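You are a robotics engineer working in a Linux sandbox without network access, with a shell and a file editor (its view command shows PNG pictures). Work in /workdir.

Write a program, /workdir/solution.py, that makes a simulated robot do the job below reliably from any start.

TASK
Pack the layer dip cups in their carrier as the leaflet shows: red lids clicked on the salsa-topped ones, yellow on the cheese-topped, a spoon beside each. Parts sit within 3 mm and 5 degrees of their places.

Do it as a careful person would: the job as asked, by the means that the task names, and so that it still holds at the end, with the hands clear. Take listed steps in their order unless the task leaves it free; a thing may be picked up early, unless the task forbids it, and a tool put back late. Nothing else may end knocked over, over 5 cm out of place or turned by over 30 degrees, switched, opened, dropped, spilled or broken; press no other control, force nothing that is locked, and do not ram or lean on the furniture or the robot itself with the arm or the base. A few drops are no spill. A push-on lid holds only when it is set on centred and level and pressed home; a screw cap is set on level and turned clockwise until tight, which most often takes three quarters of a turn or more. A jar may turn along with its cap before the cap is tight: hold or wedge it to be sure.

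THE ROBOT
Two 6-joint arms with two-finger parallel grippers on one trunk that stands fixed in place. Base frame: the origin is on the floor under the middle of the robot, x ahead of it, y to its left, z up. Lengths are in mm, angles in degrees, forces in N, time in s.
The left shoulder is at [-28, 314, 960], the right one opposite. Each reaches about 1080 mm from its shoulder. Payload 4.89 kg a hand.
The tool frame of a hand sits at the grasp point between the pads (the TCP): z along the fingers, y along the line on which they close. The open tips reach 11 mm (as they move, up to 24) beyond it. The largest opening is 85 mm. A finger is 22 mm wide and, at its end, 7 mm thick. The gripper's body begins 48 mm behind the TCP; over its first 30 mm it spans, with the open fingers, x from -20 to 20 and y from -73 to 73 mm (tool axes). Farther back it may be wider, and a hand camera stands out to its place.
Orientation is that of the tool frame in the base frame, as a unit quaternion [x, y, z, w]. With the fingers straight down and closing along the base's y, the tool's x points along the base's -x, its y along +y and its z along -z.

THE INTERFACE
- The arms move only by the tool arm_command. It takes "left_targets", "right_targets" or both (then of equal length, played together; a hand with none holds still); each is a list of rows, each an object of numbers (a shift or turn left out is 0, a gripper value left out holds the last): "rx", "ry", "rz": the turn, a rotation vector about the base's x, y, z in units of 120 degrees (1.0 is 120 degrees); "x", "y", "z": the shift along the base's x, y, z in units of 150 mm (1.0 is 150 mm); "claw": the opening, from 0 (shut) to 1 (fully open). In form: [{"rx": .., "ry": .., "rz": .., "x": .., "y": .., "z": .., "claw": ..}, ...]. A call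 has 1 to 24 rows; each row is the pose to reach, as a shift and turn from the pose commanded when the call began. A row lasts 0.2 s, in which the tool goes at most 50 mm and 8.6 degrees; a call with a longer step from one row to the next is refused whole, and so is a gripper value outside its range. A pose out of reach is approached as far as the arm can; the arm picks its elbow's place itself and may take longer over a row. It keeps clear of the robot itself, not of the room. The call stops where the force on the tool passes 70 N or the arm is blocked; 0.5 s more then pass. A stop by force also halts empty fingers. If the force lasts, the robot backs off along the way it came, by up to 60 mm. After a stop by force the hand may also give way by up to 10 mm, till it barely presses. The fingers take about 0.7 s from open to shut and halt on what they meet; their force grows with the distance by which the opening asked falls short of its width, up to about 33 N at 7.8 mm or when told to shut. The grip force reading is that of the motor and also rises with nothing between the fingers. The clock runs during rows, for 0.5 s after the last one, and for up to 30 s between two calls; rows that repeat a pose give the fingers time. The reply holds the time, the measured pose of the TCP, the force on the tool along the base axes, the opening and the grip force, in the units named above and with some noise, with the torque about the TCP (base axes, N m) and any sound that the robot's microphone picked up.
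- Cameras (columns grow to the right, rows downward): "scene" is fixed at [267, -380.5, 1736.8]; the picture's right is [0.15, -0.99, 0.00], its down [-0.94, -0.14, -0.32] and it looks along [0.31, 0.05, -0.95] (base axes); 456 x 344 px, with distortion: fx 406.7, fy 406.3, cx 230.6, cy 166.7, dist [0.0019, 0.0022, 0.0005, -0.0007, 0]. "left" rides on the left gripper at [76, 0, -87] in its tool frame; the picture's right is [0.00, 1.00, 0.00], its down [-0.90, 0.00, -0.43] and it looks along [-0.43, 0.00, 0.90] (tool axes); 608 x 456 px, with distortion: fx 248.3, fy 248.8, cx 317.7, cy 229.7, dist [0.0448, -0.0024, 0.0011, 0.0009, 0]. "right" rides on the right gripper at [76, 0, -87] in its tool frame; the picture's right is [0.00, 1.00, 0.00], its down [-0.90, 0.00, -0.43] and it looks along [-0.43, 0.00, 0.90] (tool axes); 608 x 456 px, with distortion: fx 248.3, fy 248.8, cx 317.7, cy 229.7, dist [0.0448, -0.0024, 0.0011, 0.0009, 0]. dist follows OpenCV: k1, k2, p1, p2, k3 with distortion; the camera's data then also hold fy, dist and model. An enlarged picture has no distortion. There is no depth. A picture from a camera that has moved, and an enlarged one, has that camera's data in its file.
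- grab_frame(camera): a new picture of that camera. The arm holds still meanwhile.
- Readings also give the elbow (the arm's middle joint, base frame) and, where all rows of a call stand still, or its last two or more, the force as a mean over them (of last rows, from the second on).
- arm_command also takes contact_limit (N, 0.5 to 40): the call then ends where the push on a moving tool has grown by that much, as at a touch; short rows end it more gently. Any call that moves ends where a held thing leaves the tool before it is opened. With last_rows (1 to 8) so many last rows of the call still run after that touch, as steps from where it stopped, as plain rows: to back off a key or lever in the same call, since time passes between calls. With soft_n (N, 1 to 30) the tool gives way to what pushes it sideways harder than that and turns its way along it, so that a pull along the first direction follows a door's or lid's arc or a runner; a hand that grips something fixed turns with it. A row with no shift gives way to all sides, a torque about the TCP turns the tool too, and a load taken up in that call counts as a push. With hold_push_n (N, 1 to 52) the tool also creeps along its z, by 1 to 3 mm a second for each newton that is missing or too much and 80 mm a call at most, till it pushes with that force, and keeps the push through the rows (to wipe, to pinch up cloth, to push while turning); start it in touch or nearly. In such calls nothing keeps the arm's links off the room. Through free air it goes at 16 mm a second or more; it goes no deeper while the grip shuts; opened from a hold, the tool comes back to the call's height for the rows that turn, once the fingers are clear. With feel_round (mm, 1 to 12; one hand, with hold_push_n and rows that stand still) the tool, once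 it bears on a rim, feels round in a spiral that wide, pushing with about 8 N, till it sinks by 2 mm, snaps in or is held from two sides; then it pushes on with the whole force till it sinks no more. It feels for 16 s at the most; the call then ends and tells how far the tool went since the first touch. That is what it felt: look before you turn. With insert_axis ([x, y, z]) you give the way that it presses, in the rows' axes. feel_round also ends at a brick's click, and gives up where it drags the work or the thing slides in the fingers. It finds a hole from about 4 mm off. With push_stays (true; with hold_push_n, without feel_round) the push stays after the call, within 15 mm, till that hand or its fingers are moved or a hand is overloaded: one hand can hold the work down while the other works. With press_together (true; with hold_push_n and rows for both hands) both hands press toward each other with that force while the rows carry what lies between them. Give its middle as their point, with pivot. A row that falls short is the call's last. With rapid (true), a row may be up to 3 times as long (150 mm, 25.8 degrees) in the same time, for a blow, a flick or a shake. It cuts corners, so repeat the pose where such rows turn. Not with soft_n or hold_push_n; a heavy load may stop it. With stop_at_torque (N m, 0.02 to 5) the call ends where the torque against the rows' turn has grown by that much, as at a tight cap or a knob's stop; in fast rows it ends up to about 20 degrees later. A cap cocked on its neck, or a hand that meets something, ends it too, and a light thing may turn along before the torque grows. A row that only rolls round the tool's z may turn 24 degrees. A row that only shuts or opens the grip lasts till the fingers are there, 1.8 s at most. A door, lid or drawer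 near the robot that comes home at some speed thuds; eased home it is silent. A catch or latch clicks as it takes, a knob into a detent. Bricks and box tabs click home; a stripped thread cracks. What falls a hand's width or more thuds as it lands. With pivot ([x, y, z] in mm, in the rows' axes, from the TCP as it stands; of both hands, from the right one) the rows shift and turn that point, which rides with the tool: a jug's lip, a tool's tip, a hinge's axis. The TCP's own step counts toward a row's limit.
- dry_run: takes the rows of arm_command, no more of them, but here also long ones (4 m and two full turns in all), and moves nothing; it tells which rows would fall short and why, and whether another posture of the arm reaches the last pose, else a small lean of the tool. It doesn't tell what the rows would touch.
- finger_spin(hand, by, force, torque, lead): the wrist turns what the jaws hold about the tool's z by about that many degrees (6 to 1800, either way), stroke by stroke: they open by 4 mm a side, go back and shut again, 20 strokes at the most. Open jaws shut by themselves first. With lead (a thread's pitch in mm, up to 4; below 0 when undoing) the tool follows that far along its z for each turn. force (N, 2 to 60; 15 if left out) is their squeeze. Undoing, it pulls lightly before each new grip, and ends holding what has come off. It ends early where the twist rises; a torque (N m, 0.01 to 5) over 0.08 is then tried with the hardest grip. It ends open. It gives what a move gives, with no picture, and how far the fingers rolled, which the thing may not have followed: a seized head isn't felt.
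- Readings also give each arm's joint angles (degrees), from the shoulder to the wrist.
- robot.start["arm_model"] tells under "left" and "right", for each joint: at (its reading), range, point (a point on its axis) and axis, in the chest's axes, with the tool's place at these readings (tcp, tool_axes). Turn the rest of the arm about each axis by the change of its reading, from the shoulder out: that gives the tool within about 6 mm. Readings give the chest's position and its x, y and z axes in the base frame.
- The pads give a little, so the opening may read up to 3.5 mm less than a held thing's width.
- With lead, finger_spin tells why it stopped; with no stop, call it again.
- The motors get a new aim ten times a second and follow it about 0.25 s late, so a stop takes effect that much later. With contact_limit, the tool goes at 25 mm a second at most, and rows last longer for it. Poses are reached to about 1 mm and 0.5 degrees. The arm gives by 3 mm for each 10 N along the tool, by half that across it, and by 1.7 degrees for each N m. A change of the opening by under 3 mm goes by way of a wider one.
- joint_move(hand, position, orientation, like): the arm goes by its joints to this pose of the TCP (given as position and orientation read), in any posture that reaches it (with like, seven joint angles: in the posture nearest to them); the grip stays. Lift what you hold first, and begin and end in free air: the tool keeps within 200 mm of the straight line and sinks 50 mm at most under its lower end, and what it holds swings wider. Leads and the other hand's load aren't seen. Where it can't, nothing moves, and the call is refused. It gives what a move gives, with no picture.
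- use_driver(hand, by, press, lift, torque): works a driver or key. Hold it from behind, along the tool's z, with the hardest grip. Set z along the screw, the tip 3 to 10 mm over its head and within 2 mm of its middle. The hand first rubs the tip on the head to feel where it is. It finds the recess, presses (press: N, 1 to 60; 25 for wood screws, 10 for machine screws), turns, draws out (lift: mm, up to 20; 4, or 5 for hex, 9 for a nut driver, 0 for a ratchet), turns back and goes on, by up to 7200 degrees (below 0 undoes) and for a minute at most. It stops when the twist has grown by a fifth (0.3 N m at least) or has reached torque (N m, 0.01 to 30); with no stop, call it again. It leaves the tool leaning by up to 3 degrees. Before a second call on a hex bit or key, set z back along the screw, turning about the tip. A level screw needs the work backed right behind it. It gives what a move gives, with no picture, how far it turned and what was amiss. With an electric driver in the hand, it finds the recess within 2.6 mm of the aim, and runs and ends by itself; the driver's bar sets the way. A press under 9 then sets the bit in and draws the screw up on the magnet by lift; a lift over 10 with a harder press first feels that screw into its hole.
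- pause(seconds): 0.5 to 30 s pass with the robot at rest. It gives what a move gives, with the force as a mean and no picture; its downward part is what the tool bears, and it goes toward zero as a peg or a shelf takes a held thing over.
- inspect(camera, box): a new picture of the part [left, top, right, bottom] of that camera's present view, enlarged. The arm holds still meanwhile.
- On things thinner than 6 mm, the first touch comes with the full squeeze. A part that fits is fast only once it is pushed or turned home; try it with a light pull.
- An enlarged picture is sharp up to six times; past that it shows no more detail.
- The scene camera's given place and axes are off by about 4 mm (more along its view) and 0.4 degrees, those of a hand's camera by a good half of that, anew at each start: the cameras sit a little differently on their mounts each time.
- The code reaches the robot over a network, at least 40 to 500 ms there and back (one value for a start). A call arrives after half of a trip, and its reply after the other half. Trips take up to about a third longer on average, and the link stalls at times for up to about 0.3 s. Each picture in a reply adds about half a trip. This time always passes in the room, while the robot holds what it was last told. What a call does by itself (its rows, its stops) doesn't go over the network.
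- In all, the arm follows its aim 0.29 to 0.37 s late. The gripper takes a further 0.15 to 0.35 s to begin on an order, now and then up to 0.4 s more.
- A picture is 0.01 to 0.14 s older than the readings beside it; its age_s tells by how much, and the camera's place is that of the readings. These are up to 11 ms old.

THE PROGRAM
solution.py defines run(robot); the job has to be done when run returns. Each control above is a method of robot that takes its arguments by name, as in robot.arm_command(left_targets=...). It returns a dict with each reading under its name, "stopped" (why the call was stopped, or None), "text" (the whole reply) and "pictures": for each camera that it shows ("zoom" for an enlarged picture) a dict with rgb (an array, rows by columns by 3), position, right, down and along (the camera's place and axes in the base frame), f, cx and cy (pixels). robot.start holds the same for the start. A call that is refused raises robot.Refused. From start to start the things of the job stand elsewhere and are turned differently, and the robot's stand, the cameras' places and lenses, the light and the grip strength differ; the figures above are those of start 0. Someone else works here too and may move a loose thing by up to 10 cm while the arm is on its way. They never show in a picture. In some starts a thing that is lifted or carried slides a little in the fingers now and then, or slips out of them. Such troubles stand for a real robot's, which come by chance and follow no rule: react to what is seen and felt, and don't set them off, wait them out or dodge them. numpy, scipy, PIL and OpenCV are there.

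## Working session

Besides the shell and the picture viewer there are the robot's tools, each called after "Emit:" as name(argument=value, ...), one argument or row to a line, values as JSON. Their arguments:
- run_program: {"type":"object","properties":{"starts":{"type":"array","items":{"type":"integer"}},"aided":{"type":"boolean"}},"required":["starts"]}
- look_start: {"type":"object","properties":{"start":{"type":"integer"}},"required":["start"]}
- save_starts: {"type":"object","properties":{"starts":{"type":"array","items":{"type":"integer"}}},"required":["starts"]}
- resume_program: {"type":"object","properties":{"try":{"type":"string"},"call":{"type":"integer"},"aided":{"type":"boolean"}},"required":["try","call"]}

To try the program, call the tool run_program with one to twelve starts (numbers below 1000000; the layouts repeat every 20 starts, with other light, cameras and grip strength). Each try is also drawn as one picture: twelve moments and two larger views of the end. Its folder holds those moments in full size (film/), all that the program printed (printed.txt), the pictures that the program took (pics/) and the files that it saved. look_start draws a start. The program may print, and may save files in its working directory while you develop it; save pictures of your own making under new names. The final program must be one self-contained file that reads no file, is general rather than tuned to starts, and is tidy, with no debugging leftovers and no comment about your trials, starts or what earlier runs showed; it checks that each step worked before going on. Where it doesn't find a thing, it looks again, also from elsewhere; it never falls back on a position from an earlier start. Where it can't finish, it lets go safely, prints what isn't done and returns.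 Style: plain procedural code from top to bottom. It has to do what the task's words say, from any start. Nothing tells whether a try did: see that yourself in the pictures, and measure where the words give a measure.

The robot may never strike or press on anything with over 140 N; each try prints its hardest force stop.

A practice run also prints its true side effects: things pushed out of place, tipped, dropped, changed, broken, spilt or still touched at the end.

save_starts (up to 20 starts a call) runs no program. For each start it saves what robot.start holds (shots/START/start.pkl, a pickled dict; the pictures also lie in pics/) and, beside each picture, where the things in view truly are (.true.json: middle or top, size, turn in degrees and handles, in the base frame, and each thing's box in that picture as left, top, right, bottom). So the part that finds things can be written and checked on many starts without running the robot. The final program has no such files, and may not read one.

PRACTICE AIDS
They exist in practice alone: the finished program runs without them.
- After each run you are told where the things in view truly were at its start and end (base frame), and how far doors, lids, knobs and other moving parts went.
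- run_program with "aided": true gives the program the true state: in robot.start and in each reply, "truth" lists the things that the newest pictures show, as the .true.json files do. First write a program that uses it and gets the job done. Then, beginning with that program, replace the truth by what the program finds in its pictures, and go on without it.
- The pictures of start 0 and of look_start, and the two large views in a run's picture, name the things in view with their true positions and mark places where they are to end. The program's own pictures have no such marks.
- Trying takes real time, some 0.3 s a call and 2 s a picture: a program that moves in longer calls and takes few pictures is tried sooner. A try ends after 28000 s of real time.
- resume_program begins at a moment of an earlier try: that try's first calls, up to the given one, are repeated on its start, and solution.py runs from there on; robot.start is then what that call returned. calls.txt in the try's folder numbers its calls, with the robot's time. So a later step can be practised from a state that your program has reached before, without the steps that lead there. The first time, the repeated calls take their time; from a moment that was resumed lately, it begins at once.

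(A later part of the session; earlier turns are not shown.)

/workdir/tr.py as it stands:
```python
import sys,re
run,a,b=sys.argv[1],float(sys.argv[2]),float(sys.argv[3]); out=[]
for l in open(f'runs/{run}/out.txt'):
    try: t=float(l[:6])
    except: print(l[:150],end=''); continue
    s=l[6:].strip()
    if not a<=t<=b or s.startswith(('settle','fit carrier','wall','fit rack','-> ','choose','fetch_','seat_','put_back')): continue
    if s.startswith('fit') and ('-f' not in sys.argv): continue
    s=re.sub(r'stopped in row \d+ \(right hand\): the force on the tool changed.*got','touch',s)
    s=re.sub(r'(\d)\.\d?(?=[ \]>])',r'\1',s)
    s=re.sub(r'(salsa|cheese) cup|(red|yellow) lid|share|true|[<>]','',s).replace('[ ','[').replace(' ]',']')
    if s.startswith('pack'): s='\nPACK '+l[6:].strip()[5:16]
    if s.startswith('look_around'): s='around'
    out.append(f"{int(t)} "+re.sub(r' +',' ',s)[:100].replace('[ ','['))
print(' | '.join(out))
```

```bash
cd /workdir && python tr.py 017_start4 499 706 | sed 's/ err//g; s/n4000 //g' | cut -c1-1900; echo; python tr.py 017_start6 132 301 | sed 's/ err//g; s/n4000 //g' | cut -c1-1900; echo;  python tr.py 017_start2 143 269 | sed 's/ err//g; s/n4000 //g' | cut -c1-1200
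```

```text
499 
PACK cheese cup  | 499 close_in [644 -43 764] h61 l24 64 | 505 skin [653 -26 762 60 85] 0.90 [-0 -0 -0] tilt 85 pic68 | 510 NOTE touch [0.7, 0.1, 0] | 513 around | 515 skin [653 -27 762 60 85] 0.88 [-1 -1 -0] tilt 85 pic69 | 515 close_in [644 -43 764] h61 l24 64 | 522 around | 522 close_in [643 -44 764] h61 l24 64 | 525 skin [653 -27 762 63 85] 0.90 [-0 -1 -0] tilt 85 pic72 | 538 skin [652 -27 762 61 85] 0.94 [-1 -1 -0] tilt 85 pic73 | 542 NOTE touch [-0.4, -0.3, 0] | 544 around | 548 skin [653 -27 762 62 85] 0.90 [-0 -1 -0] tilt 85 pic74 | 548 close_in [645 -44 764] h62 l24 64 | 554 around | 556 skin [633 -31 782 18 136] 0.00 [-20 -5 19] tilt 85 pic76 | 556 close_in [643 -44 764] h62 l24 64 | 562 skin [653 -27 762 62 85] 0.92 [-0 -1 -0] tilt 85 pic77 | 575 skin [652 -27 762 61 85] 0.94 [-1 -1 -0] tilt 85 pic78 | 579 NOTE touch [-0.1, -0.5, -0] | 582 around | 585 skin [653 -27 762 63 85] 0.90 [-0 -1 -0] tilt 85 pic79 | 585 close_in [645 -44 764] h63 l24 64 | 590 around | 590 close_in [643 -44 764] h61 l24 64 | 594 skin [653 -27 762 61 85] 0.91 [-0 -1 -0] tilt 85 pic82 | 606 skin [652 -28 762 62 85] 0.94 [-1 -2 -0] tilt 85 pic83 | 611 NOTE touch [-1.1, 0.0, 0] | 613 around | 617 skin [653 -27 762 63 85] 0.89 [-0 -1 -0] tilt 85 pic84 | 617 close_in [645 -44 763] h64 l12 64 | 624 around | 624 close_in [643 -44 763] h62 l12 64 | 627 skin [653 -27 762 61 85] 0.97 [-0 -1 -0] tilt 85 pic87 | 639 skin [653 -27 762 61 85] 0.94 [-1 -1 -0] tilt 85 pic88 | 643 NOTE touch [-0.4, -1.3, 1] | 646 around | 649 skin [654 -28 762 62 85] 0.95 [0 -2 -0] tilt 85 pic89 | 649 close_in [644 -44 764] h62 l24 64 | 656 around | 656 close_in [645 -44 764] h62 l24 64 | 660 skin [653 -27 762 61 85] 0.91 [-0 -1 -0] tilt 85 pic92 | 672 skin [615 -83 782 209 139] 0.01 [-38 -57 19] tilt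 85 pic93 | 672 around | 678 skin [653 -27 762 62 85] 0.89 [-0 -1 -0] tilt 85 pic94 | 678 close_in [645 -44 764] h63 l

132 
PACK salsa cup < | 132 close_in [484 -138 764] h-58 l12 64 | 139 skin [495 -154 763 301 85] 0.95 [-0 2 0] tilt 85 pic32 | 153 skin [519 -181 813 139 157] 0.59 [23 -25 50] tilt 85 pic33 | 153 close_in [512 -175 796] h-40 l12 64 | 161 skin [495 -154 763 301 85] 0.97 [-0 1 0] tilt 85 pic34 | 161 close_in [485 -138 764] h-58 l12 64 | 169 skin [495 -154 763 302 85] 0.95 [-0 2 0] tilt 85 pic35 | 182 skin [519 -181 813 142 157] 0.58 [23 -25 50] tilt 85 pic36 | 182 close_in [512 -175 794] h-37 l0 64 | 190 skin [495 -154 763 300 85] 0.94 [-0 1 0] tilt 85 pic37 | 190 close_in [486 -137 764] h-59 l12 64 | 197 skin [495 -154 763 301 85] 0.95 [-0 2 0] tilt 85 pic38 | 210 skin [519 -181 813 141 157] 0.58 [23 -25 50] tilt 85 pic39 | 210 close_in [512 -175 794] h-38 l0 64 | 217 skin [495 -154 763 300 85] 0.94 [-0 1 0] tilt 85 pic40 | 217 close_in [486 -137 764] h-59 l12 64 | 225 skin [495 -154 763 301 85] 0.95 [-0 1 0] tilt 85 pic41 | 238 skin [519 -180 814 141 155] 0.57 [23 -24 51] tilt 85 pic42 | 238 close_in [511 -174 796] h-39 l12 64 | 247 skin [495 -154 763 301 85] 0.96 [-0 1 0] tilt 85 pic43 | 247 close_in [485 -138 764] h-58 l12 64 | 254 skin [495 -154 763 301 85] 0.95 [-0 2 0] tilt 85 pic44 | 267 skin [520 -180 813 138 155] 0.56 [24 -24 50] tilt 85 pic45 | 267 around | 273 skin [494 -153 763 301 85] 0.94 [-1 2 0] tilt 85 pic46 | 273 close_in [484 -137 764] h-59 l12 64 | 280 skin [495 -154 763 301 85] 0.94 [-0 1 0] tilt 85 pic47 | 293 skin [495 -153 763 301 85] 0.95 [-0 2 0] tilt 85 pic48

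143 
PACK salsa cup < | 143 close_in [537 -138 764] h50 l24 64 | 150 skin [549 -123 763 47 85] 0.93 [-2 -1 0] tilt 85 pic32 | 164 skin [495 -180 777 303 171] 0.00 [-56 -58 14] tilt 85 pic33 | 164 around | 172 skin [439 -87 779 266 30] 0.82 [-112 34 16] tilt 85 pic34 | 172 survey [345 -290 1290] h-0 l9  | 179 skin [266 -129 774 -16 0] 0.79 [-285 -7 11] tilt 85 pic38 | 179 skin [549 -123 763 51 85] 0.64 [-2 -1 0] tilt 85 pic40 | 179 skin [550 -123 763 48 85] 0.92 [-1 -1 0] tilt 85 pic41 | 179 skin [577 -362 776 253 174] 0.00 [-226 -38 -1] tilt 0 pic42 | 179 skin [1055 -241 763 38 85] 0.00 [251 82 -14] tilt 0 pic43 | 179 skin [536 -92 781 75 156] 0.00 [-15 29 18] tilt 85 pic44 | 179 close_in [537 -137 764] h49 l24 64 | 212 skin [549 -122 763 49 85] 0.90 [-2 -0 0] tilt 85 pic45 | 226 skin [523 -131 779 61 119] 0.83 [-29 -9 16] tilt 85 pic46 | 226 close_in [533 -112 767] h61 l0 64 | 236 skin [550 -123 763 48 85] 0.95 [-1 -1 0] tilt 85 pic47 | 236 close_in [538 -137 764] h49 l24 64 | 246 skin [549 -122 763 47 85] 0.91 [-2 -0 0] tilt 85 pic48 | 259 skin [549 -124 763 50 85] 0.92 [-2 -2 0] tilt 85 pic49
```

```bash
cd /workdir && cat build.sh && wc -l src/*.py dev.py && cat src/a_head.py src/b_geom.py src/c_parts.py
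```

```text
cat src/[a-z]_*.py > core.py
if [ "$1" = final ]; then cp core.py solution.py; else (cat core.py; echo "_EXTRA = '$EXTRA'.split()"; cat dev.py) > solution.py; fi
   14 src/a_head.py
   87 src/b_geom.py
  133 src/c_parts.py
  300 src/d_vision.py
  156 src/e_moving.py
  249 src/f_finding.py
  341 src/g_steps.py
  107 dev.py
 1387 total
"""Pack four layer dip cups into their carrier, click their lids on and add a spoon to each.

The right arm does the work and its hand camera does the seeing. Lengths are in mm and
angles in degrees. A pose is a 4x4 matrix in the base frame.
"""
from types import SimpleNamespace

import cv2
import numpy as np
from numpy.linalg import inv, norm
from scipy.optimize import least_squares
from scipy.spatial.distance import cdist
from scipy.spatial.transform import Rotation

# ---------------------------------------------------------------------------- geometry


def shift(x=0.0, y=0.0, z=0.0):
    pose = np.eye(4)
    pose[:3, 3] = x, y, z
    return pose


def turn(x=0.0, y=0.0, z=0.0):
    """Pose that turns by a rotation vector."""
    pose = np.eye(4)
    pose[:3, :3] = Rotation.from_rotvec([x, y, z], degrees=True).as_matrix()
    return pose


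def nudge(six):
    return shift(*six[:3]) @ turn(*six[3:])


def put(pose, points):
    return np.asarray(points, float) @ pose[:3, :3].T + pose[:3, 3]


def turn_between(start, end):
    """Rotation vector, about the base axes, that leads from one pose to another."""
    return Rotation.from_matrix(end[:3, :3] @ start[:3, :3].T).as_rotvec(degrees=True)


def heading(pose):
    """The turn about the vertical, told by the y axis, so that a tilt about it does not count."""
    return np.degrees(np.arctan2(-pose[0, 1], pose[1, 1]))


def lean(pose):
    return np.degrees(np.arccos(min(abs(pose[2, 2]), 1)))


def tipping(pose):
    """The angle from upright, up to 180 degrees."""
    return lean(pose) if pose[2, 2] > 0 else 180 - lean(pose)


def apart(first, second):
    """Level distance between two poses."""
    return norm(first[:2, 3] - second[:2, 3])


def at_height(pose, z):
    return shift(z=z - pose[2, 3]) @ pose


def box(xs, ys, zs):
    return np.stack(np.meshgrid(xs, ys, zs, indexing="ij"), axis=-1).reshape(-1, 3).astype(float)


def circle(radius, z, x=0.0, y=0.0):
    angle = np.radians(np.arange(0, 360, 7.5))
    return np.c_[x + radius * np.cos(angle), y + radius * np.sin(angle), np.full(len(angle), z)]


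def patch(half_x, half_y, z, step=2):
    """Points that fill a level rectangle."""
    return box(np.arange(-half_x, half_x + 1, step), np.arange(-half_y, half_y + 1, step), [z])


def disc(radius, z, step=2):
    points = patch(radius, radius, z, step)
    return points[norm(points[:, :2], axis=1) <= radius]


def sweep(start, end):
    """Points on the surface that a line of (radius, z) sweeps about the z axis, and normals
    as long as the area that each point stands for."""
    count = 233
    radius, z = np.linspace(start, end, count).T
    outward = np.c_[np.cos(2.4 * np.arange(count)), np.sin(2.4 * np.arange(count))]
    normals = np.c_[outward * (end[1] - start[1]), np.full(count, start[0] - end[0])]
    return np.c_[outward * radius[:, None], z], normals * radius[:, None]


def frame(half_x, half_y, z):
    """Points along the sides of a level rectangle."""
    points = patch(half_x, half_y, z)
    return points[(np.abs(points[:, 0]) > half_x - 3) | (np.abs(points[:, 1]) > half_y - 3)]


# ---------------------------------------------------------------------------- the parts
# The carrier's and the spoon rack's pose is the middle of the top; x runs from the HOT to
# the MILD end, and along the rack. A cup's or lid's pose is the middle of its underside.
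# A spoon's pose is the end of its handle, with z toward the bowl and x out of its hollow.

CUPS, LIDS = ("salsa cup", "cheese cup"), ("red lid", "yellow lid")
CARRIER_HEIGHT, SOCKET_DEPTH = 32.0, 28.0
WELLS = [(-40.0, 39.0), (-40.0, -39.0), (40.0, 39.0), (40.0, -39.0)]
SLOTS = [(-97.0, 39.0), (-97.0, -39.0), (97.0, 39.0), (97.0, -39.0)]
CUP_HEIGHT, TOPPING_HEIGHT = 68.0, 63.0
LID_HEIGHT, LID_SEAT = 14.0, 60.0
RACK_HEIGHT, RACK_DEPTH, RACK_SLOTS = 24.0, 20.0, [-57.0, -19.0, 19.0, 57.0]

CUP_EDGE = np.r_[circle(20.2, 0), circle(25.9, CUP_HEIGHT)]
LID_EDGE = np.r_[circle(28.9, 0), circle(28.9, 11.5), circle(27.7, LID_HEIGHT)]
SPOON_EDGE = box((-4, 4), (-8, 8), (0, 98))

# face: the height of the part that shows best. width: the gap of the fingers that hold it.
# wide, loose: their opening on the way to it and away from it. hold, depth: the height of
# the grip, and how far the fingertips go past it. rests: the tippings at which it lies still.
# likeness: the share of its skin that has to show the right colour.
CUP = SimpleNamespace(face=TOPPING_HEIGHT, width=(41, 54), wide=70, loose=64, edge=CUP_EDGE,
                      middle=CUP_HEIGHT / 2, hold=CUP_HEIGHT - 9, depth=20, rests=(0, 85.2),
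                      likeness=0.65)
LID = SimpleNamespace(face=LID_HEIGHT, width=(54, 60), wide=74, loose=68, edge=LID_EDGE,
                      middle=LID_HEIGHT / 2, hold=LID_HEIGHT / 2, depth=8, rests=(0, 90, 180),
                      likeness=0.94)
SPOON = SimpleNamespace(face=50.0, width=(1.5, 6), wide=22, loose=14, edge=SPOON_EDGE)
SIZES = {**dict.fromkeys(CUPS, CUP), **dict.fromkeys(LIDS, LID), "spoon": SPOON}

# Points on the top of what the hand has to keep clear of.
TOPS = {"carrier": patch(112, 84, 0, 8),
        "rack": np.r_[patch(78, 20, 0, 6), box(np.arange(-63, 64, 6), (-9, 0, 9), [78])],
        "spoon": patch(4, 8, 98, 4),
        **dict.fromkeys(CUPS, np.r_[circle(26, CUP_HEIGHT), disc(24, CUP_HEIGHT, 8)]),
        **dict.fromkeys(LIDS, np.r_[circle(29, LID_HEIGHT), disc(24, LID_HEIGHT, 8)])}

# Weights on red, green and blue that make a surface stand out from what lies around it,
# and the floor under which all colours count alike.
BROWN = (1.0, 0.0, -1.0), -2.0
HOLE = (-1.0, 0.0, 1.0), -2.0
RED = (1.0, -1.0, 0.0), -2.0
YELLOW = (0.0, 1.0, -1.2), -2.0
TEAL = (-1.0, 0.6, 0.4), 0.0
DIP = (0.25, 0.0, -1.0), -2.0
BRIGHT = (0.4, 0.4, 0.2), 0.0
SHADE = (-1.0, 0.0, 0.0), -3.0

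# Seen from the side of its x axis, a topping ends at its own far edge and at the near rim.
TOPPING_EDGE = np.r_[circle(24.85, TOPPING_HEIGHT)[12:37], np.roll(circle(25, 67.5), 12, 0)[:25]]
BOWL_EDGE = np.concatenate([circle(size, x)[:, ::-1] * (1, 9.3, 13) + (0, 0, 85) for size, x in
                            ((1, 1.75), (1, 1.15), (0.8, 0), (0.6, -0.85), (0.3, -1.7))])

# An outline is a convex set of points and the weights that are higher inside than outside.
OUTLINES = {
    "carrier": [(box((-112, 112), (-84, 84), [0]), BROWN),
                (box((-73, -7), (-11, 11), [0]), RED),
                (box((7, 73), (-11, 11), [0]), YELLOW)]
    + [(circle(23.2, 0, x, y), HOLE) for x, y in WELLS]
    + [(box((x - 2.3, x + 2.3), (y - 5.3, y + 5.3), [0]), HOLE) for x, y in SLOTS],
    "rack": [(box((-78, 78), (-20, 20), [0]), BRIGHT)],
    "salsa cup": [(TOPPING_EDGE, DIP)],
    "cheese cup": [(TOPPING_EDGE, DIP)],
    "red lid": [(LID_EDGE, RED), (circle(21.1, LID_HEIGHT), SHADE)],
    "yellow lid": [(LID_EDGE, YELLOW), (circle(21.1, LID_HEIGHT), SHADE)],
    "spoon": [(box((-1.3, 1.3), (-4.5, 4.5), (24, 74)), TEAL), (BOWL_EDGE, TEAL)],
}

# A pattern tells a thing by zones: level points, their colours and the least share of them.
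PATTERNS = {
    "carrier": [(frame(106, 78, 0), ["card"], 0.5),
                (frame(120, 92, 0), ["not card"], 0.5),
                (patch(30, 8, 0) - (40, 0, 0), ["red"], 0.0)],
    "rack": [(frame(74, 16, 0), ["white", "teal"], 0.65),
             (frame(84, 26, 0), ["not white"], 0.5),
             (box(RACK_SLOTS, np.arange(-6, 7), [30]), ["teal"], 0.01)],
    "salsa cup": [(disc(22, TOPPING_HEIGHT), ["red", "pepper"], 0.65),
                  (disc(16, TOPPING_HEIGHT), ["pepper"], 0.25),
                  (circle(22, TOPPING_HEIGHT), ["red"], 0.35),
                  (circle(33, TOPPING_HEIGHT), ["counter"], 0.2)],
    "cheese cup": [(disc(22, TOPPING_HEIGHT), ["golden", "olive"], 0.75),
                   (disc(16, TOPPING_HEIGHT), ["olive"], 0.2),
                   (circle(21, TOPPING_HEIGHT), ["golden"], 0.65),
                   (circle(33, TOPPING_HEIGHT), ["counter"], 0.2)],
    "red lid": [(disc(26, LID_HEIGHT), ["red"], 0.88),
                (circle(38, LID_HEIGHT), ["counter"], 0.2)],
    "yellow lid": [(disc(26, LID_HEIGHT), ["golden"], 0.88),
                   (disc(16, LID_HEIGHT), ["not olive"], 0.85),
                   (circle(38, LID_HEIGHT), ["counter"], 0.2)],
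}

# A skin tells a cup or a lid however it lies: the surfaces that have a clear colour.
CUP_BANDS = [sweep((22.3, 28), (23.2, 39.3)), sweep((23.7, 45.7), (24.3, 53.3)),
             sweep((24.3, 53.3), (25.1, 63)), sweep((25.1, 63), (20.5, 63)),
             sweep((20.5, 63), (0, 63))]
LID_FACES = [sweep((0, 0), (28.9, 0)), sweep((28.9, 0), (28.7, 14)), sweep((28.7, 14), (0, 14))]
SKINS = {"salsa cup": list(zip(CUP_BANDS, ("green", "sand", "rose", "red", "salsa"))),
         "cheese cup": list(zip(CUP_BANDS, ("green", "rose", "sand", "yellow", "cheese"))),
         "red lid": [(face, "red") for face in LID_FACES],
         "yellow lid": [(face, "yellow") for face in LID_FACES]}


def middle_of(kind, pose):
    return put(pose, (0, 0, SIZES[kind].middle))


def body(kind, pose):
    """Points around a cup, a lid or a spoon."""
    return put(pose, SIZES[kind].edge)


def tipped_pose(kind, middle, yaw, tip):
    """The pose of a cup or lid that is tipped about its middle toward a heading."""
    return shift(*middle) @ turn(z=yaw) @ turn(y=tip) @ shift(z=-SIZES[kind].middle)


def fingertip_reach(gap):
    """How far the fingertips stand beyond the tool point; they swing out as they close."""
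    return np.sqrt(57.1 ** 2 - (gap / 2 - 4.9) ** 2) - 32.5


def hand_boxes(gap):
    """Boxes around the fingers, their links and the palm, in the tool frame."""
    pad, tip = gap / 2, fingertip_reach(gap)
    boxes = [((-20, 20), (-45, 45), (-90, -48)), ((-38, 38), (-38, 38), (-90, -75))]
    for side in (-1, 1):
        boxes += [((-11, 11), (side * pad, side * (pad + 7)), (tip - 38, tip)),
                  ((-8, 8), (side * pad, side * (pad + 16)), (tip - 38, tip - 8)),
                  ((-20, 20), (side * pad, side * (pad + 20)), (tip - 55, tip - 38)),
                  ((-20, 20), (side * min(pad, 20), side * max(pad + 32, 62)), (-90, tip - 45))]
    return boxes
```

```bash
cd /workdir && cat src/d_vision.py
```

```text
# ---------------------------------------------------------------------------- seeing

CELL = 3.0  # mm to a cell of the maps


def given_camera_pose(picture):
    axes = np.column_stack([picture["right"], picture["down"], picture["along"]])
    pose = shift(*picture["position"])
    pose[:3, :3] = Rotation.from_matrix(axes).as_matrix()
    return pose


def lens_matrix(picture):
    return np.array([[picture["f"], 0, picture["cx"]],
                     [0, picture.get("fy", picture["f"]), picture["cy"]],
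                     [0, 0, 1.0]])


def make_view(job, picture):
    """A hand camera picture without distortion or colour cast, and where it was taken."""
    lens, rgb = lens_matrix(picture), picture["rgb"]
    filled = np.full(rgb.shape[:2], 255, np.uint8)
    if "dist" in picture:
        rgb, filled = (cv2.undistort(image, lens, np.array(picture["dist"], float))
                       for image in (rgb, filled))
    given = given_camera_pose(picture)
    view = SimpleNamespace(rgb=(rgb / job.white).astype(np.float32), lens=lens,
                           camera=given @ job.camera_error, tool=given @ inv(job.mount))
    gap = job.reading["right_finger_gap"]
    hand = [put(view.tool, box(*edges)) for edges in hand_boxes(gap)]
    view.hidden = cover(view, hand, 0.6) | (filled < 255)
    return view


def look(job):
    return make_view(job, job.robot.grab_frame(camera="right")["pictures"]["right"])


def look_closely(job, point, half):
    """An enlarged view of what lies within about half mm of a point."""
    local = put(inv(hand_pose(job.reading) @ job.mount), point)
    local[2] = max(local[2], 30)
    lens, distortion = lens_matrix(job.picture), np.array(job.picture["dist"], float)
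    pixel = cv2.projectPoints(local[None], np.zeros(3), np.zeros(3), lens, distortion)[0][0, 0]
    size = np.array(job.picture["rgb"].shape[1::-1])
    extent = size * np.clip(half * lens[0, 0] / local[2] / size[0], 1 / 12, 0.49)
    pixel = np.clip(pixel, extent, size - extent)
    edges = [int(value) for value in (*(pixel - extent), *(pixel + extent))]
    return make_view(job, job.robot.inspect(camera="right", box=edges)["pictures"]["zoom"])


def project(lens, camera, points):
    local = (np.atleast_2d(points) - camera[:3, 3]) @ camera[:3, :3]
    return local[:, :2] / np.maximum(local[:, 2:], 3.0) * np.diag(lens)[:2] + lens[:2, 2]


def cover(view, bodies, margin):
    """Mask of the pixels that these convex bodies hide, grown by about margin mm."""
    mask = np.zeros(view.rgb.shape[:2], np.uint8)
    for points in bodies:
        depth = (points - view.camera[:3, 3]) @ view.camera[:3, 2]
        if depth.max() > 5:
            pixels = project(view.lens, view.camera, points).round().astype(np.int32)
            hull = cv2.convexHull(pixels)
            width = 2 * margin * view.lens[0, 0] / max(depth.mean(), 50)
            cv2.fillConvexPoly(mask, hull, 1)
            cv2.polylines(mask, [hull], True, 1, int(width) + 1)
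    return mask


def without(view, bodies, margin):
    """The same view with these bodies left out."""
    return SimpleNamespace(**{**vars(view), "hidden": view.hidden | cover(view, bodies, margin)})


def sample(image, pixels, outside=0):
    pixels = pixels.astype(np.float32)
    return cv2.remap(image, pixels[..., 0], pixels[..., 1], cv2.INTER_LINEAR,
                     borderValue=(outside,) * 4)


def level_grid(x, y, z, half):
    """The cells of a square map, with rows along x and columns along y."""
    steps = np.arange(-half, half + 1, CELL)
    return box(x + steps, y + steps, [z]).reshape(len(steps), -1, 3)


def colour_map(view, grid):
    """Which cells of a map the view shows, and which have the colour of which surface."""
    pixels = project(view.lens, view.camera, grid.reshape(-1, 3)).reshape(*grid.shape[:2], 2)
    rgb = sample(view.rgb, pixels)
    hue, saturation, value = cv2.split(cv2.cvtColor(rgb, cv2.COLOR_RGB2HSV))
    hue = (hue + 40) % 360 - 40
    warmth = (rgb[..., 0] - rgb[..., 2]) / np.maximum(value, 0.01)
    gold = rgb @ (0.5, 0.5, -1.2)
    gold_around = cv2.morphologyEx(gold, cv2.MORPH_CLOSE, np.ones((7, 7)))
    paleness = np.clip(100 * rgb.min(axis=2), 0, 255).astype(np.uint8)

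    def band(low, high, least, most=1.0):
        return ((hue > low) & (hue <= high) & (saturation > least) & (saturation <= most)
                & (value > 0.15))

    seen = sample(view.hidden, pixels, 1) == 0
    masks = {"card": band(22, 35, 0.40, 0.61) & (value > 0.5),
             "red": band(-15, 16, 0.22),
             "golden": band(27, 54, 0.33),
             "yellow": band(35, 56, 0.4) | band(27, 56, 0.65),
             "green": band(52, 125, 0.11),
             "rose": band(-15, 22, 0.17),
             "sand": band(25, 40, 0.22),
             "pepper": band(20, 110, 0.2),
             "olive": (gold < 0.65 * gold_around) & (gold_around > 0.15),
             "teal": band(135, 190, 0.2),
             "white": (saturation < 0.15) & (paleness > 1.25 * cv2.medianBlur(paleness, 61)),
             "counter": (saturation < 0.1) & (warmth < 0.045) & (value > 0.45) & (value < 1.5)}
    masks["salsa"] = masks["red"] | band(55, 125, 0.3)
    masks["cheese"] = masks["yellow"] | (value < 0.45)
    masks.update({"not " + name: ~mask for name, mask in masks.items()})
    return {name: mask & seen for name, mask in masks.items()}, seen


def search(view, kind, around, half, yaws=(0,)):
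    """Level poses within half mm of a pose, and at its height, where a kind of thing shows.

    The best match comes first.
    """
    x, y, z = around[:3, 3]
    border = int(max(norm(zone[0][:, :2], axis=1).max() for zone in PATTERNS[kind]) / CELL) + 1
    maps = {height: colour_map(view, level_grid(x, y, z + height, half + border * CELL))
            for height in {zone[0][0, 2] for zone in PATTERNS[kind]}}
    totals = 0.0
    for points, colours, least in PATTERNS[kind]:
        masks, seen = maps[points[0, 2]]
        shown = np.any([masks[name] for name in colours], axis=0)
        shares = []
        for yaw in yaws:
            cells = np.round(put(turn(z=yaw), points)[:, :2] / CELL).astype(int) + border
            stamp = np.zeros((2 * border + 1,) * 2, np.float32)
            np.add.at(stamp, tuple(cells.T), 1 / len(cells))
            hits, looks = (cv2.matchTemplate(layer.astype(np.float32), stamp, cv2.TM_CCORR)
                           for layer in (shown, seen))
            shares.append(hits / np.maximum(looks, 0.75))
        totals = totals + np.where(np.array(shares) > least - 1e-3, shares, -np.inf)

    grid = level_grid(x, y, z, half)
    poses = []
    while totals.max() > 0:
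        which, row, column = np.unravel_index(np.argmax(totals), totals.shape)
        poses.append(shift(*grid[row, column]) @ turn(z=yaws[which]))
        totals[:, norm(grid - grid[row, column], axis=2) < border * CELL] = -np.inf
    return poses


def find_edges(view, outlines, pose, reach):
    """Search up to reach mm across the outlines, as they look at this pose, for their edges.

    Returns points on the model, outward normals, the pixels found and their weights.
    """
    found = []
    for points, (weights, floor) in outlines:
        placed = put(pose, points)
        corners = project(view.lens, view.camera, placed)
        start = cv2.convexHull(corners.astype(np.float32), returnPoints=False)[:, 0]
        end = np.roll(start, -1)
        sides = corners[end] - corners[start]
        lengths = np.maximum(norm(sides, axis=1), 1e-6)
        passed = np.cumsum(lengths)
        along = np.linspace(0, passed[-1], int(np.clip(passed[-1] / 4, 16, 300)), endpoint=False)
        side = np.searchsorted(passed, along)
        share = (1 - (passed[side] - along) / lengths[side])[:, None]
        model = points[start[side]] * (1 - share) + points[end[side]] * share
        normals = np.c_[sides[side, 1], -sides[side, 0]] / lengths[side, None]
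        pixels = project(view.lens, view.camera, put(pose, model))

        scale = view.lens[0, 0] / norm(placed.mean(axis=0) - view.camera[:3, 3])
        span = max(int(round(reach * scale)), 2)
        offsets = np.arange(-span - 2.0, span + 2.5)
        across = pixels[:, None] + normals[:, None] * offsets[None, :, None]
        contrast = cv2.GaussianBlur(np.maximum(view.rgb @ np.float32(weights), floor), (0, 0), 0.8)
        profile = sample(contrast, across)
        drop = profile[:, :-2] - profile[:, 2:]
        blocked = sample(view.hidden, across, 1) > 0
        drop[blocked[:, :-2] | blocked[:, 2:]] = 0
        nearness = 1 - 0.4 * (offsets[2:-2] / span) ** 2
        best = np.argmax(drop[:, 1:-1] * nearness, axis=1) + 1
        before, peak, after = (drop[np.arange(len(best)), best + k] for k in (-1, 0, 1))
        between = 0.5 * (after - before) / np.maximum(2 * peak - before - after, 1e-6)
        step = offsets[best + 1] + np.clip(between, -0.5, 0.5)
        seen = ~blocked[:, span:span + 5].any(axis=1)
        strength = np.clip((peak - 0.015) / 0.04, 0, 1)
        pixels += normals * step[:, None]
        found.append([column[seen] for column in (model, normals, pixels, strength)])
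    return [np.concatenate(column) for column in zip(*found)]


def fit_pose(views, outlines, pose, freedom, reach, camera_freedom=0.0):
    """Move a pose until its outlines lie on the edges in the views.

    freedom holds the expected errors along and about the pose's own axes (0 is fixed).
    With camera_freedom the camera's error on its mount is solved for as well.
    Returns the pose, the share of the visible outline that fits and the camera's correction.
    """
    spread = np.r_[freedom, camera_freedom * np.array([1, 1, 1, 0.1, 0.1, 0.1])]
    free = spread > 0
    values = np.zeros(12)

    def unpack(chosen):
        values[free] = chosen * spread[free]
        return pose @ nudge(values[:6]), nudge(values[6:])

    def misses(chosen):
        moved, correction = unpack(chosen)
        return np.concatenate([
            np.sum((project(view.lens, view.camera @ correction, put(moved, model)) - pixels)
                   * normals, axis=1) for view, (model, normals, pixels, _) in zip(views, edges)])

    chosen = np.zeros(free.sum())
    for span in (reach, reach, reach / 2, max(reach / 4, 0.8), 0.8):
        moved, correction = unpack(chosen)
        edges = [find_edges(SimpleNamespace(**{**vars(view), "camera": view.camera @ correction}),
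                            outlines, moved, span) for view in views]
        strength = np.concatenate([edge[3] for edge in edges])
        if len(strength) < 12:
            return pose, 0.0, np.eye(4)
        pixel = norm(moved[:3, 3] - views[0].camera[:3, 3]) / views[0].lens[0, 0]
        for slack in np.maximum(np.array([0.6, 0.3, 0.15]) * span / pixel, 0.6):
            weight = np.sqrt(strength / (1 + (misses(chosen) / slack) ** 2) ** 2) / 3
            chosen = least_squares(lambda v: np.r_[misses(v) * weight, v], chosen,
                                   max_nfev=3).x
    support = np.mean((np.abs(misses(chosen)) < max(1.0, 0.35 / pixel)) & (strength > 0.3))
    moved, correction = unpack(chosen)
    return moved, support, correction


def fit(view, kind, starts, freedom, reach, enough=0.8):
    """The best fit of a kind of thing from several starting poses, and its share."""
    best = starts[0], 0.0
    for start in starts:
        toward = put(inv(start), view.camera[:3, 3])
        facing = turn(z=np.degrees(np.arctan2(toward[1], toward[0])) if kind in CUPS else 0)
        pose, share, _ = fit_pose([view], OUTLINES[kind], start @ facing, freedom, reach)
        if share > best[1]:
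            best = pose @ inv(facing), share
        if share > enough:
            break
    return best


def shows_top(view, lid):
    """Whether a view shows the small ring that marks the top of a lid at this pose."""
    points = put(lid, patch(15, 15, LID_HEIGHT - 1, 0.5))
    pixels = project(view.lens, view.camera, points).reshape(int(np.sqrt(len(points))), -1, 2)
    shade = np.log(sample(view.rgb, pixels)[..., 0] + 0.02)
    lines = cv2.GaussianBlur(shade, (0, 0), 3) - cv2.GaussianBlur(shade, (0, 0), 0.8)
    ring = cv2.circle(np.zeros((41, 41), np.float32), (20, 20), 17, 1, 2)
    return cv2.matchTemplate(lines, ring / ring.sum(), cv2.TM_CCORR).max() > 0.007


def agreement(view, kind, middles, turns):
    """For each pose, how large a thing's skin looks, how much shows and how much has its colour."""
    matrices = turns.transpose(0, 2, 1)
    totals = 0.0
    for (points, normals), colour in SKINS[kind]:
        placed = (points - (0, 0, SIZES[kind].middle)) @ matrices + middles[:, None]
        rays = view.camera[:3, 3] - placed
        area = np.maximum(np.sum(normals @ matrices * rays, axis=2), 0) / norm(rays, axis=2) ** 3
        masks, seen = colour_map(view, placed)
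        totals = totals + np.sum([area, area * seen, area * masks[colour]], axis=2)
    return totals


def match_skin(job, view, kind, guesses):
    """Vary the best guesses again and again, till a thing's skin matches the view.

    A guess holds the thing's middle, its heading and its tipping. The thing bears on the
    counter unless it is over the carrier, and most likely it lies in one of its ways of resting.
    Returns the best guess and the share of the skin that has its colour.
    """
    size, chance = SIZES[kind], np.random.default_rng(0)
    for spread in np.r_[np.geomspace(4, 0.3, 15), 0]:
        tips = np.clip(guesses[:, 4], 0, 180)
        rests = np.take(size.rests, np.abs(tips[:, None] - size.rests).argmin(axis=1))
        guesses[:, 4] = np.where(np.abs(tips - rests) < 10, rests, tips)
        turns = Rotation.from_euler("ZY", guesses[:, 3:], degrees=True).as_matrix()
        edge = (size.edge[::4] - (0, 0, size.middle)) @ turns.transpose(0, 2, 1)
        across = put(inv(job.carrier), edge + guesses[:, None, :3])[..., :2]
        over = np.all(np.abs(across) < (110, 82), axis=2)
        solid = over & (norm(np.abs(across) - np.abs(WELLS[0]), axis=2) > 25)
        low = job.counter + np.max(CARRIER_HEIGHT * solid - edge[..., 2], axis=1)
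        guesses[:, 2] = np.clip(guesses[:, 2], low, low + 55 * (over.mean(axis=1) > 0.5))
        area, seen, agreeing = agreement(view, kind, guesses[:, :3], turns)
        scores = (2 * agreeing - seen) * np.where(guesses[:, 4] == rests, 1.2, 1)
        best = np.resize(np.argsort(-scores)[:20], 300)
        guesses = guesses[best]
        steps = chance.normal(0, spread, (280, 6))
        guesses[20:, :3] += (guesses[20:, :3] - view.camera[:3, 3]) * steps[:, 5:] / 100
        guesses[20:] += steps[:, :5] * (1, 1, 1, 4, 3)
    return guesses[0], agreeing[best[0]] / max(seen[best[0]], 0.75 * area[best[0]], 1e-9)
```

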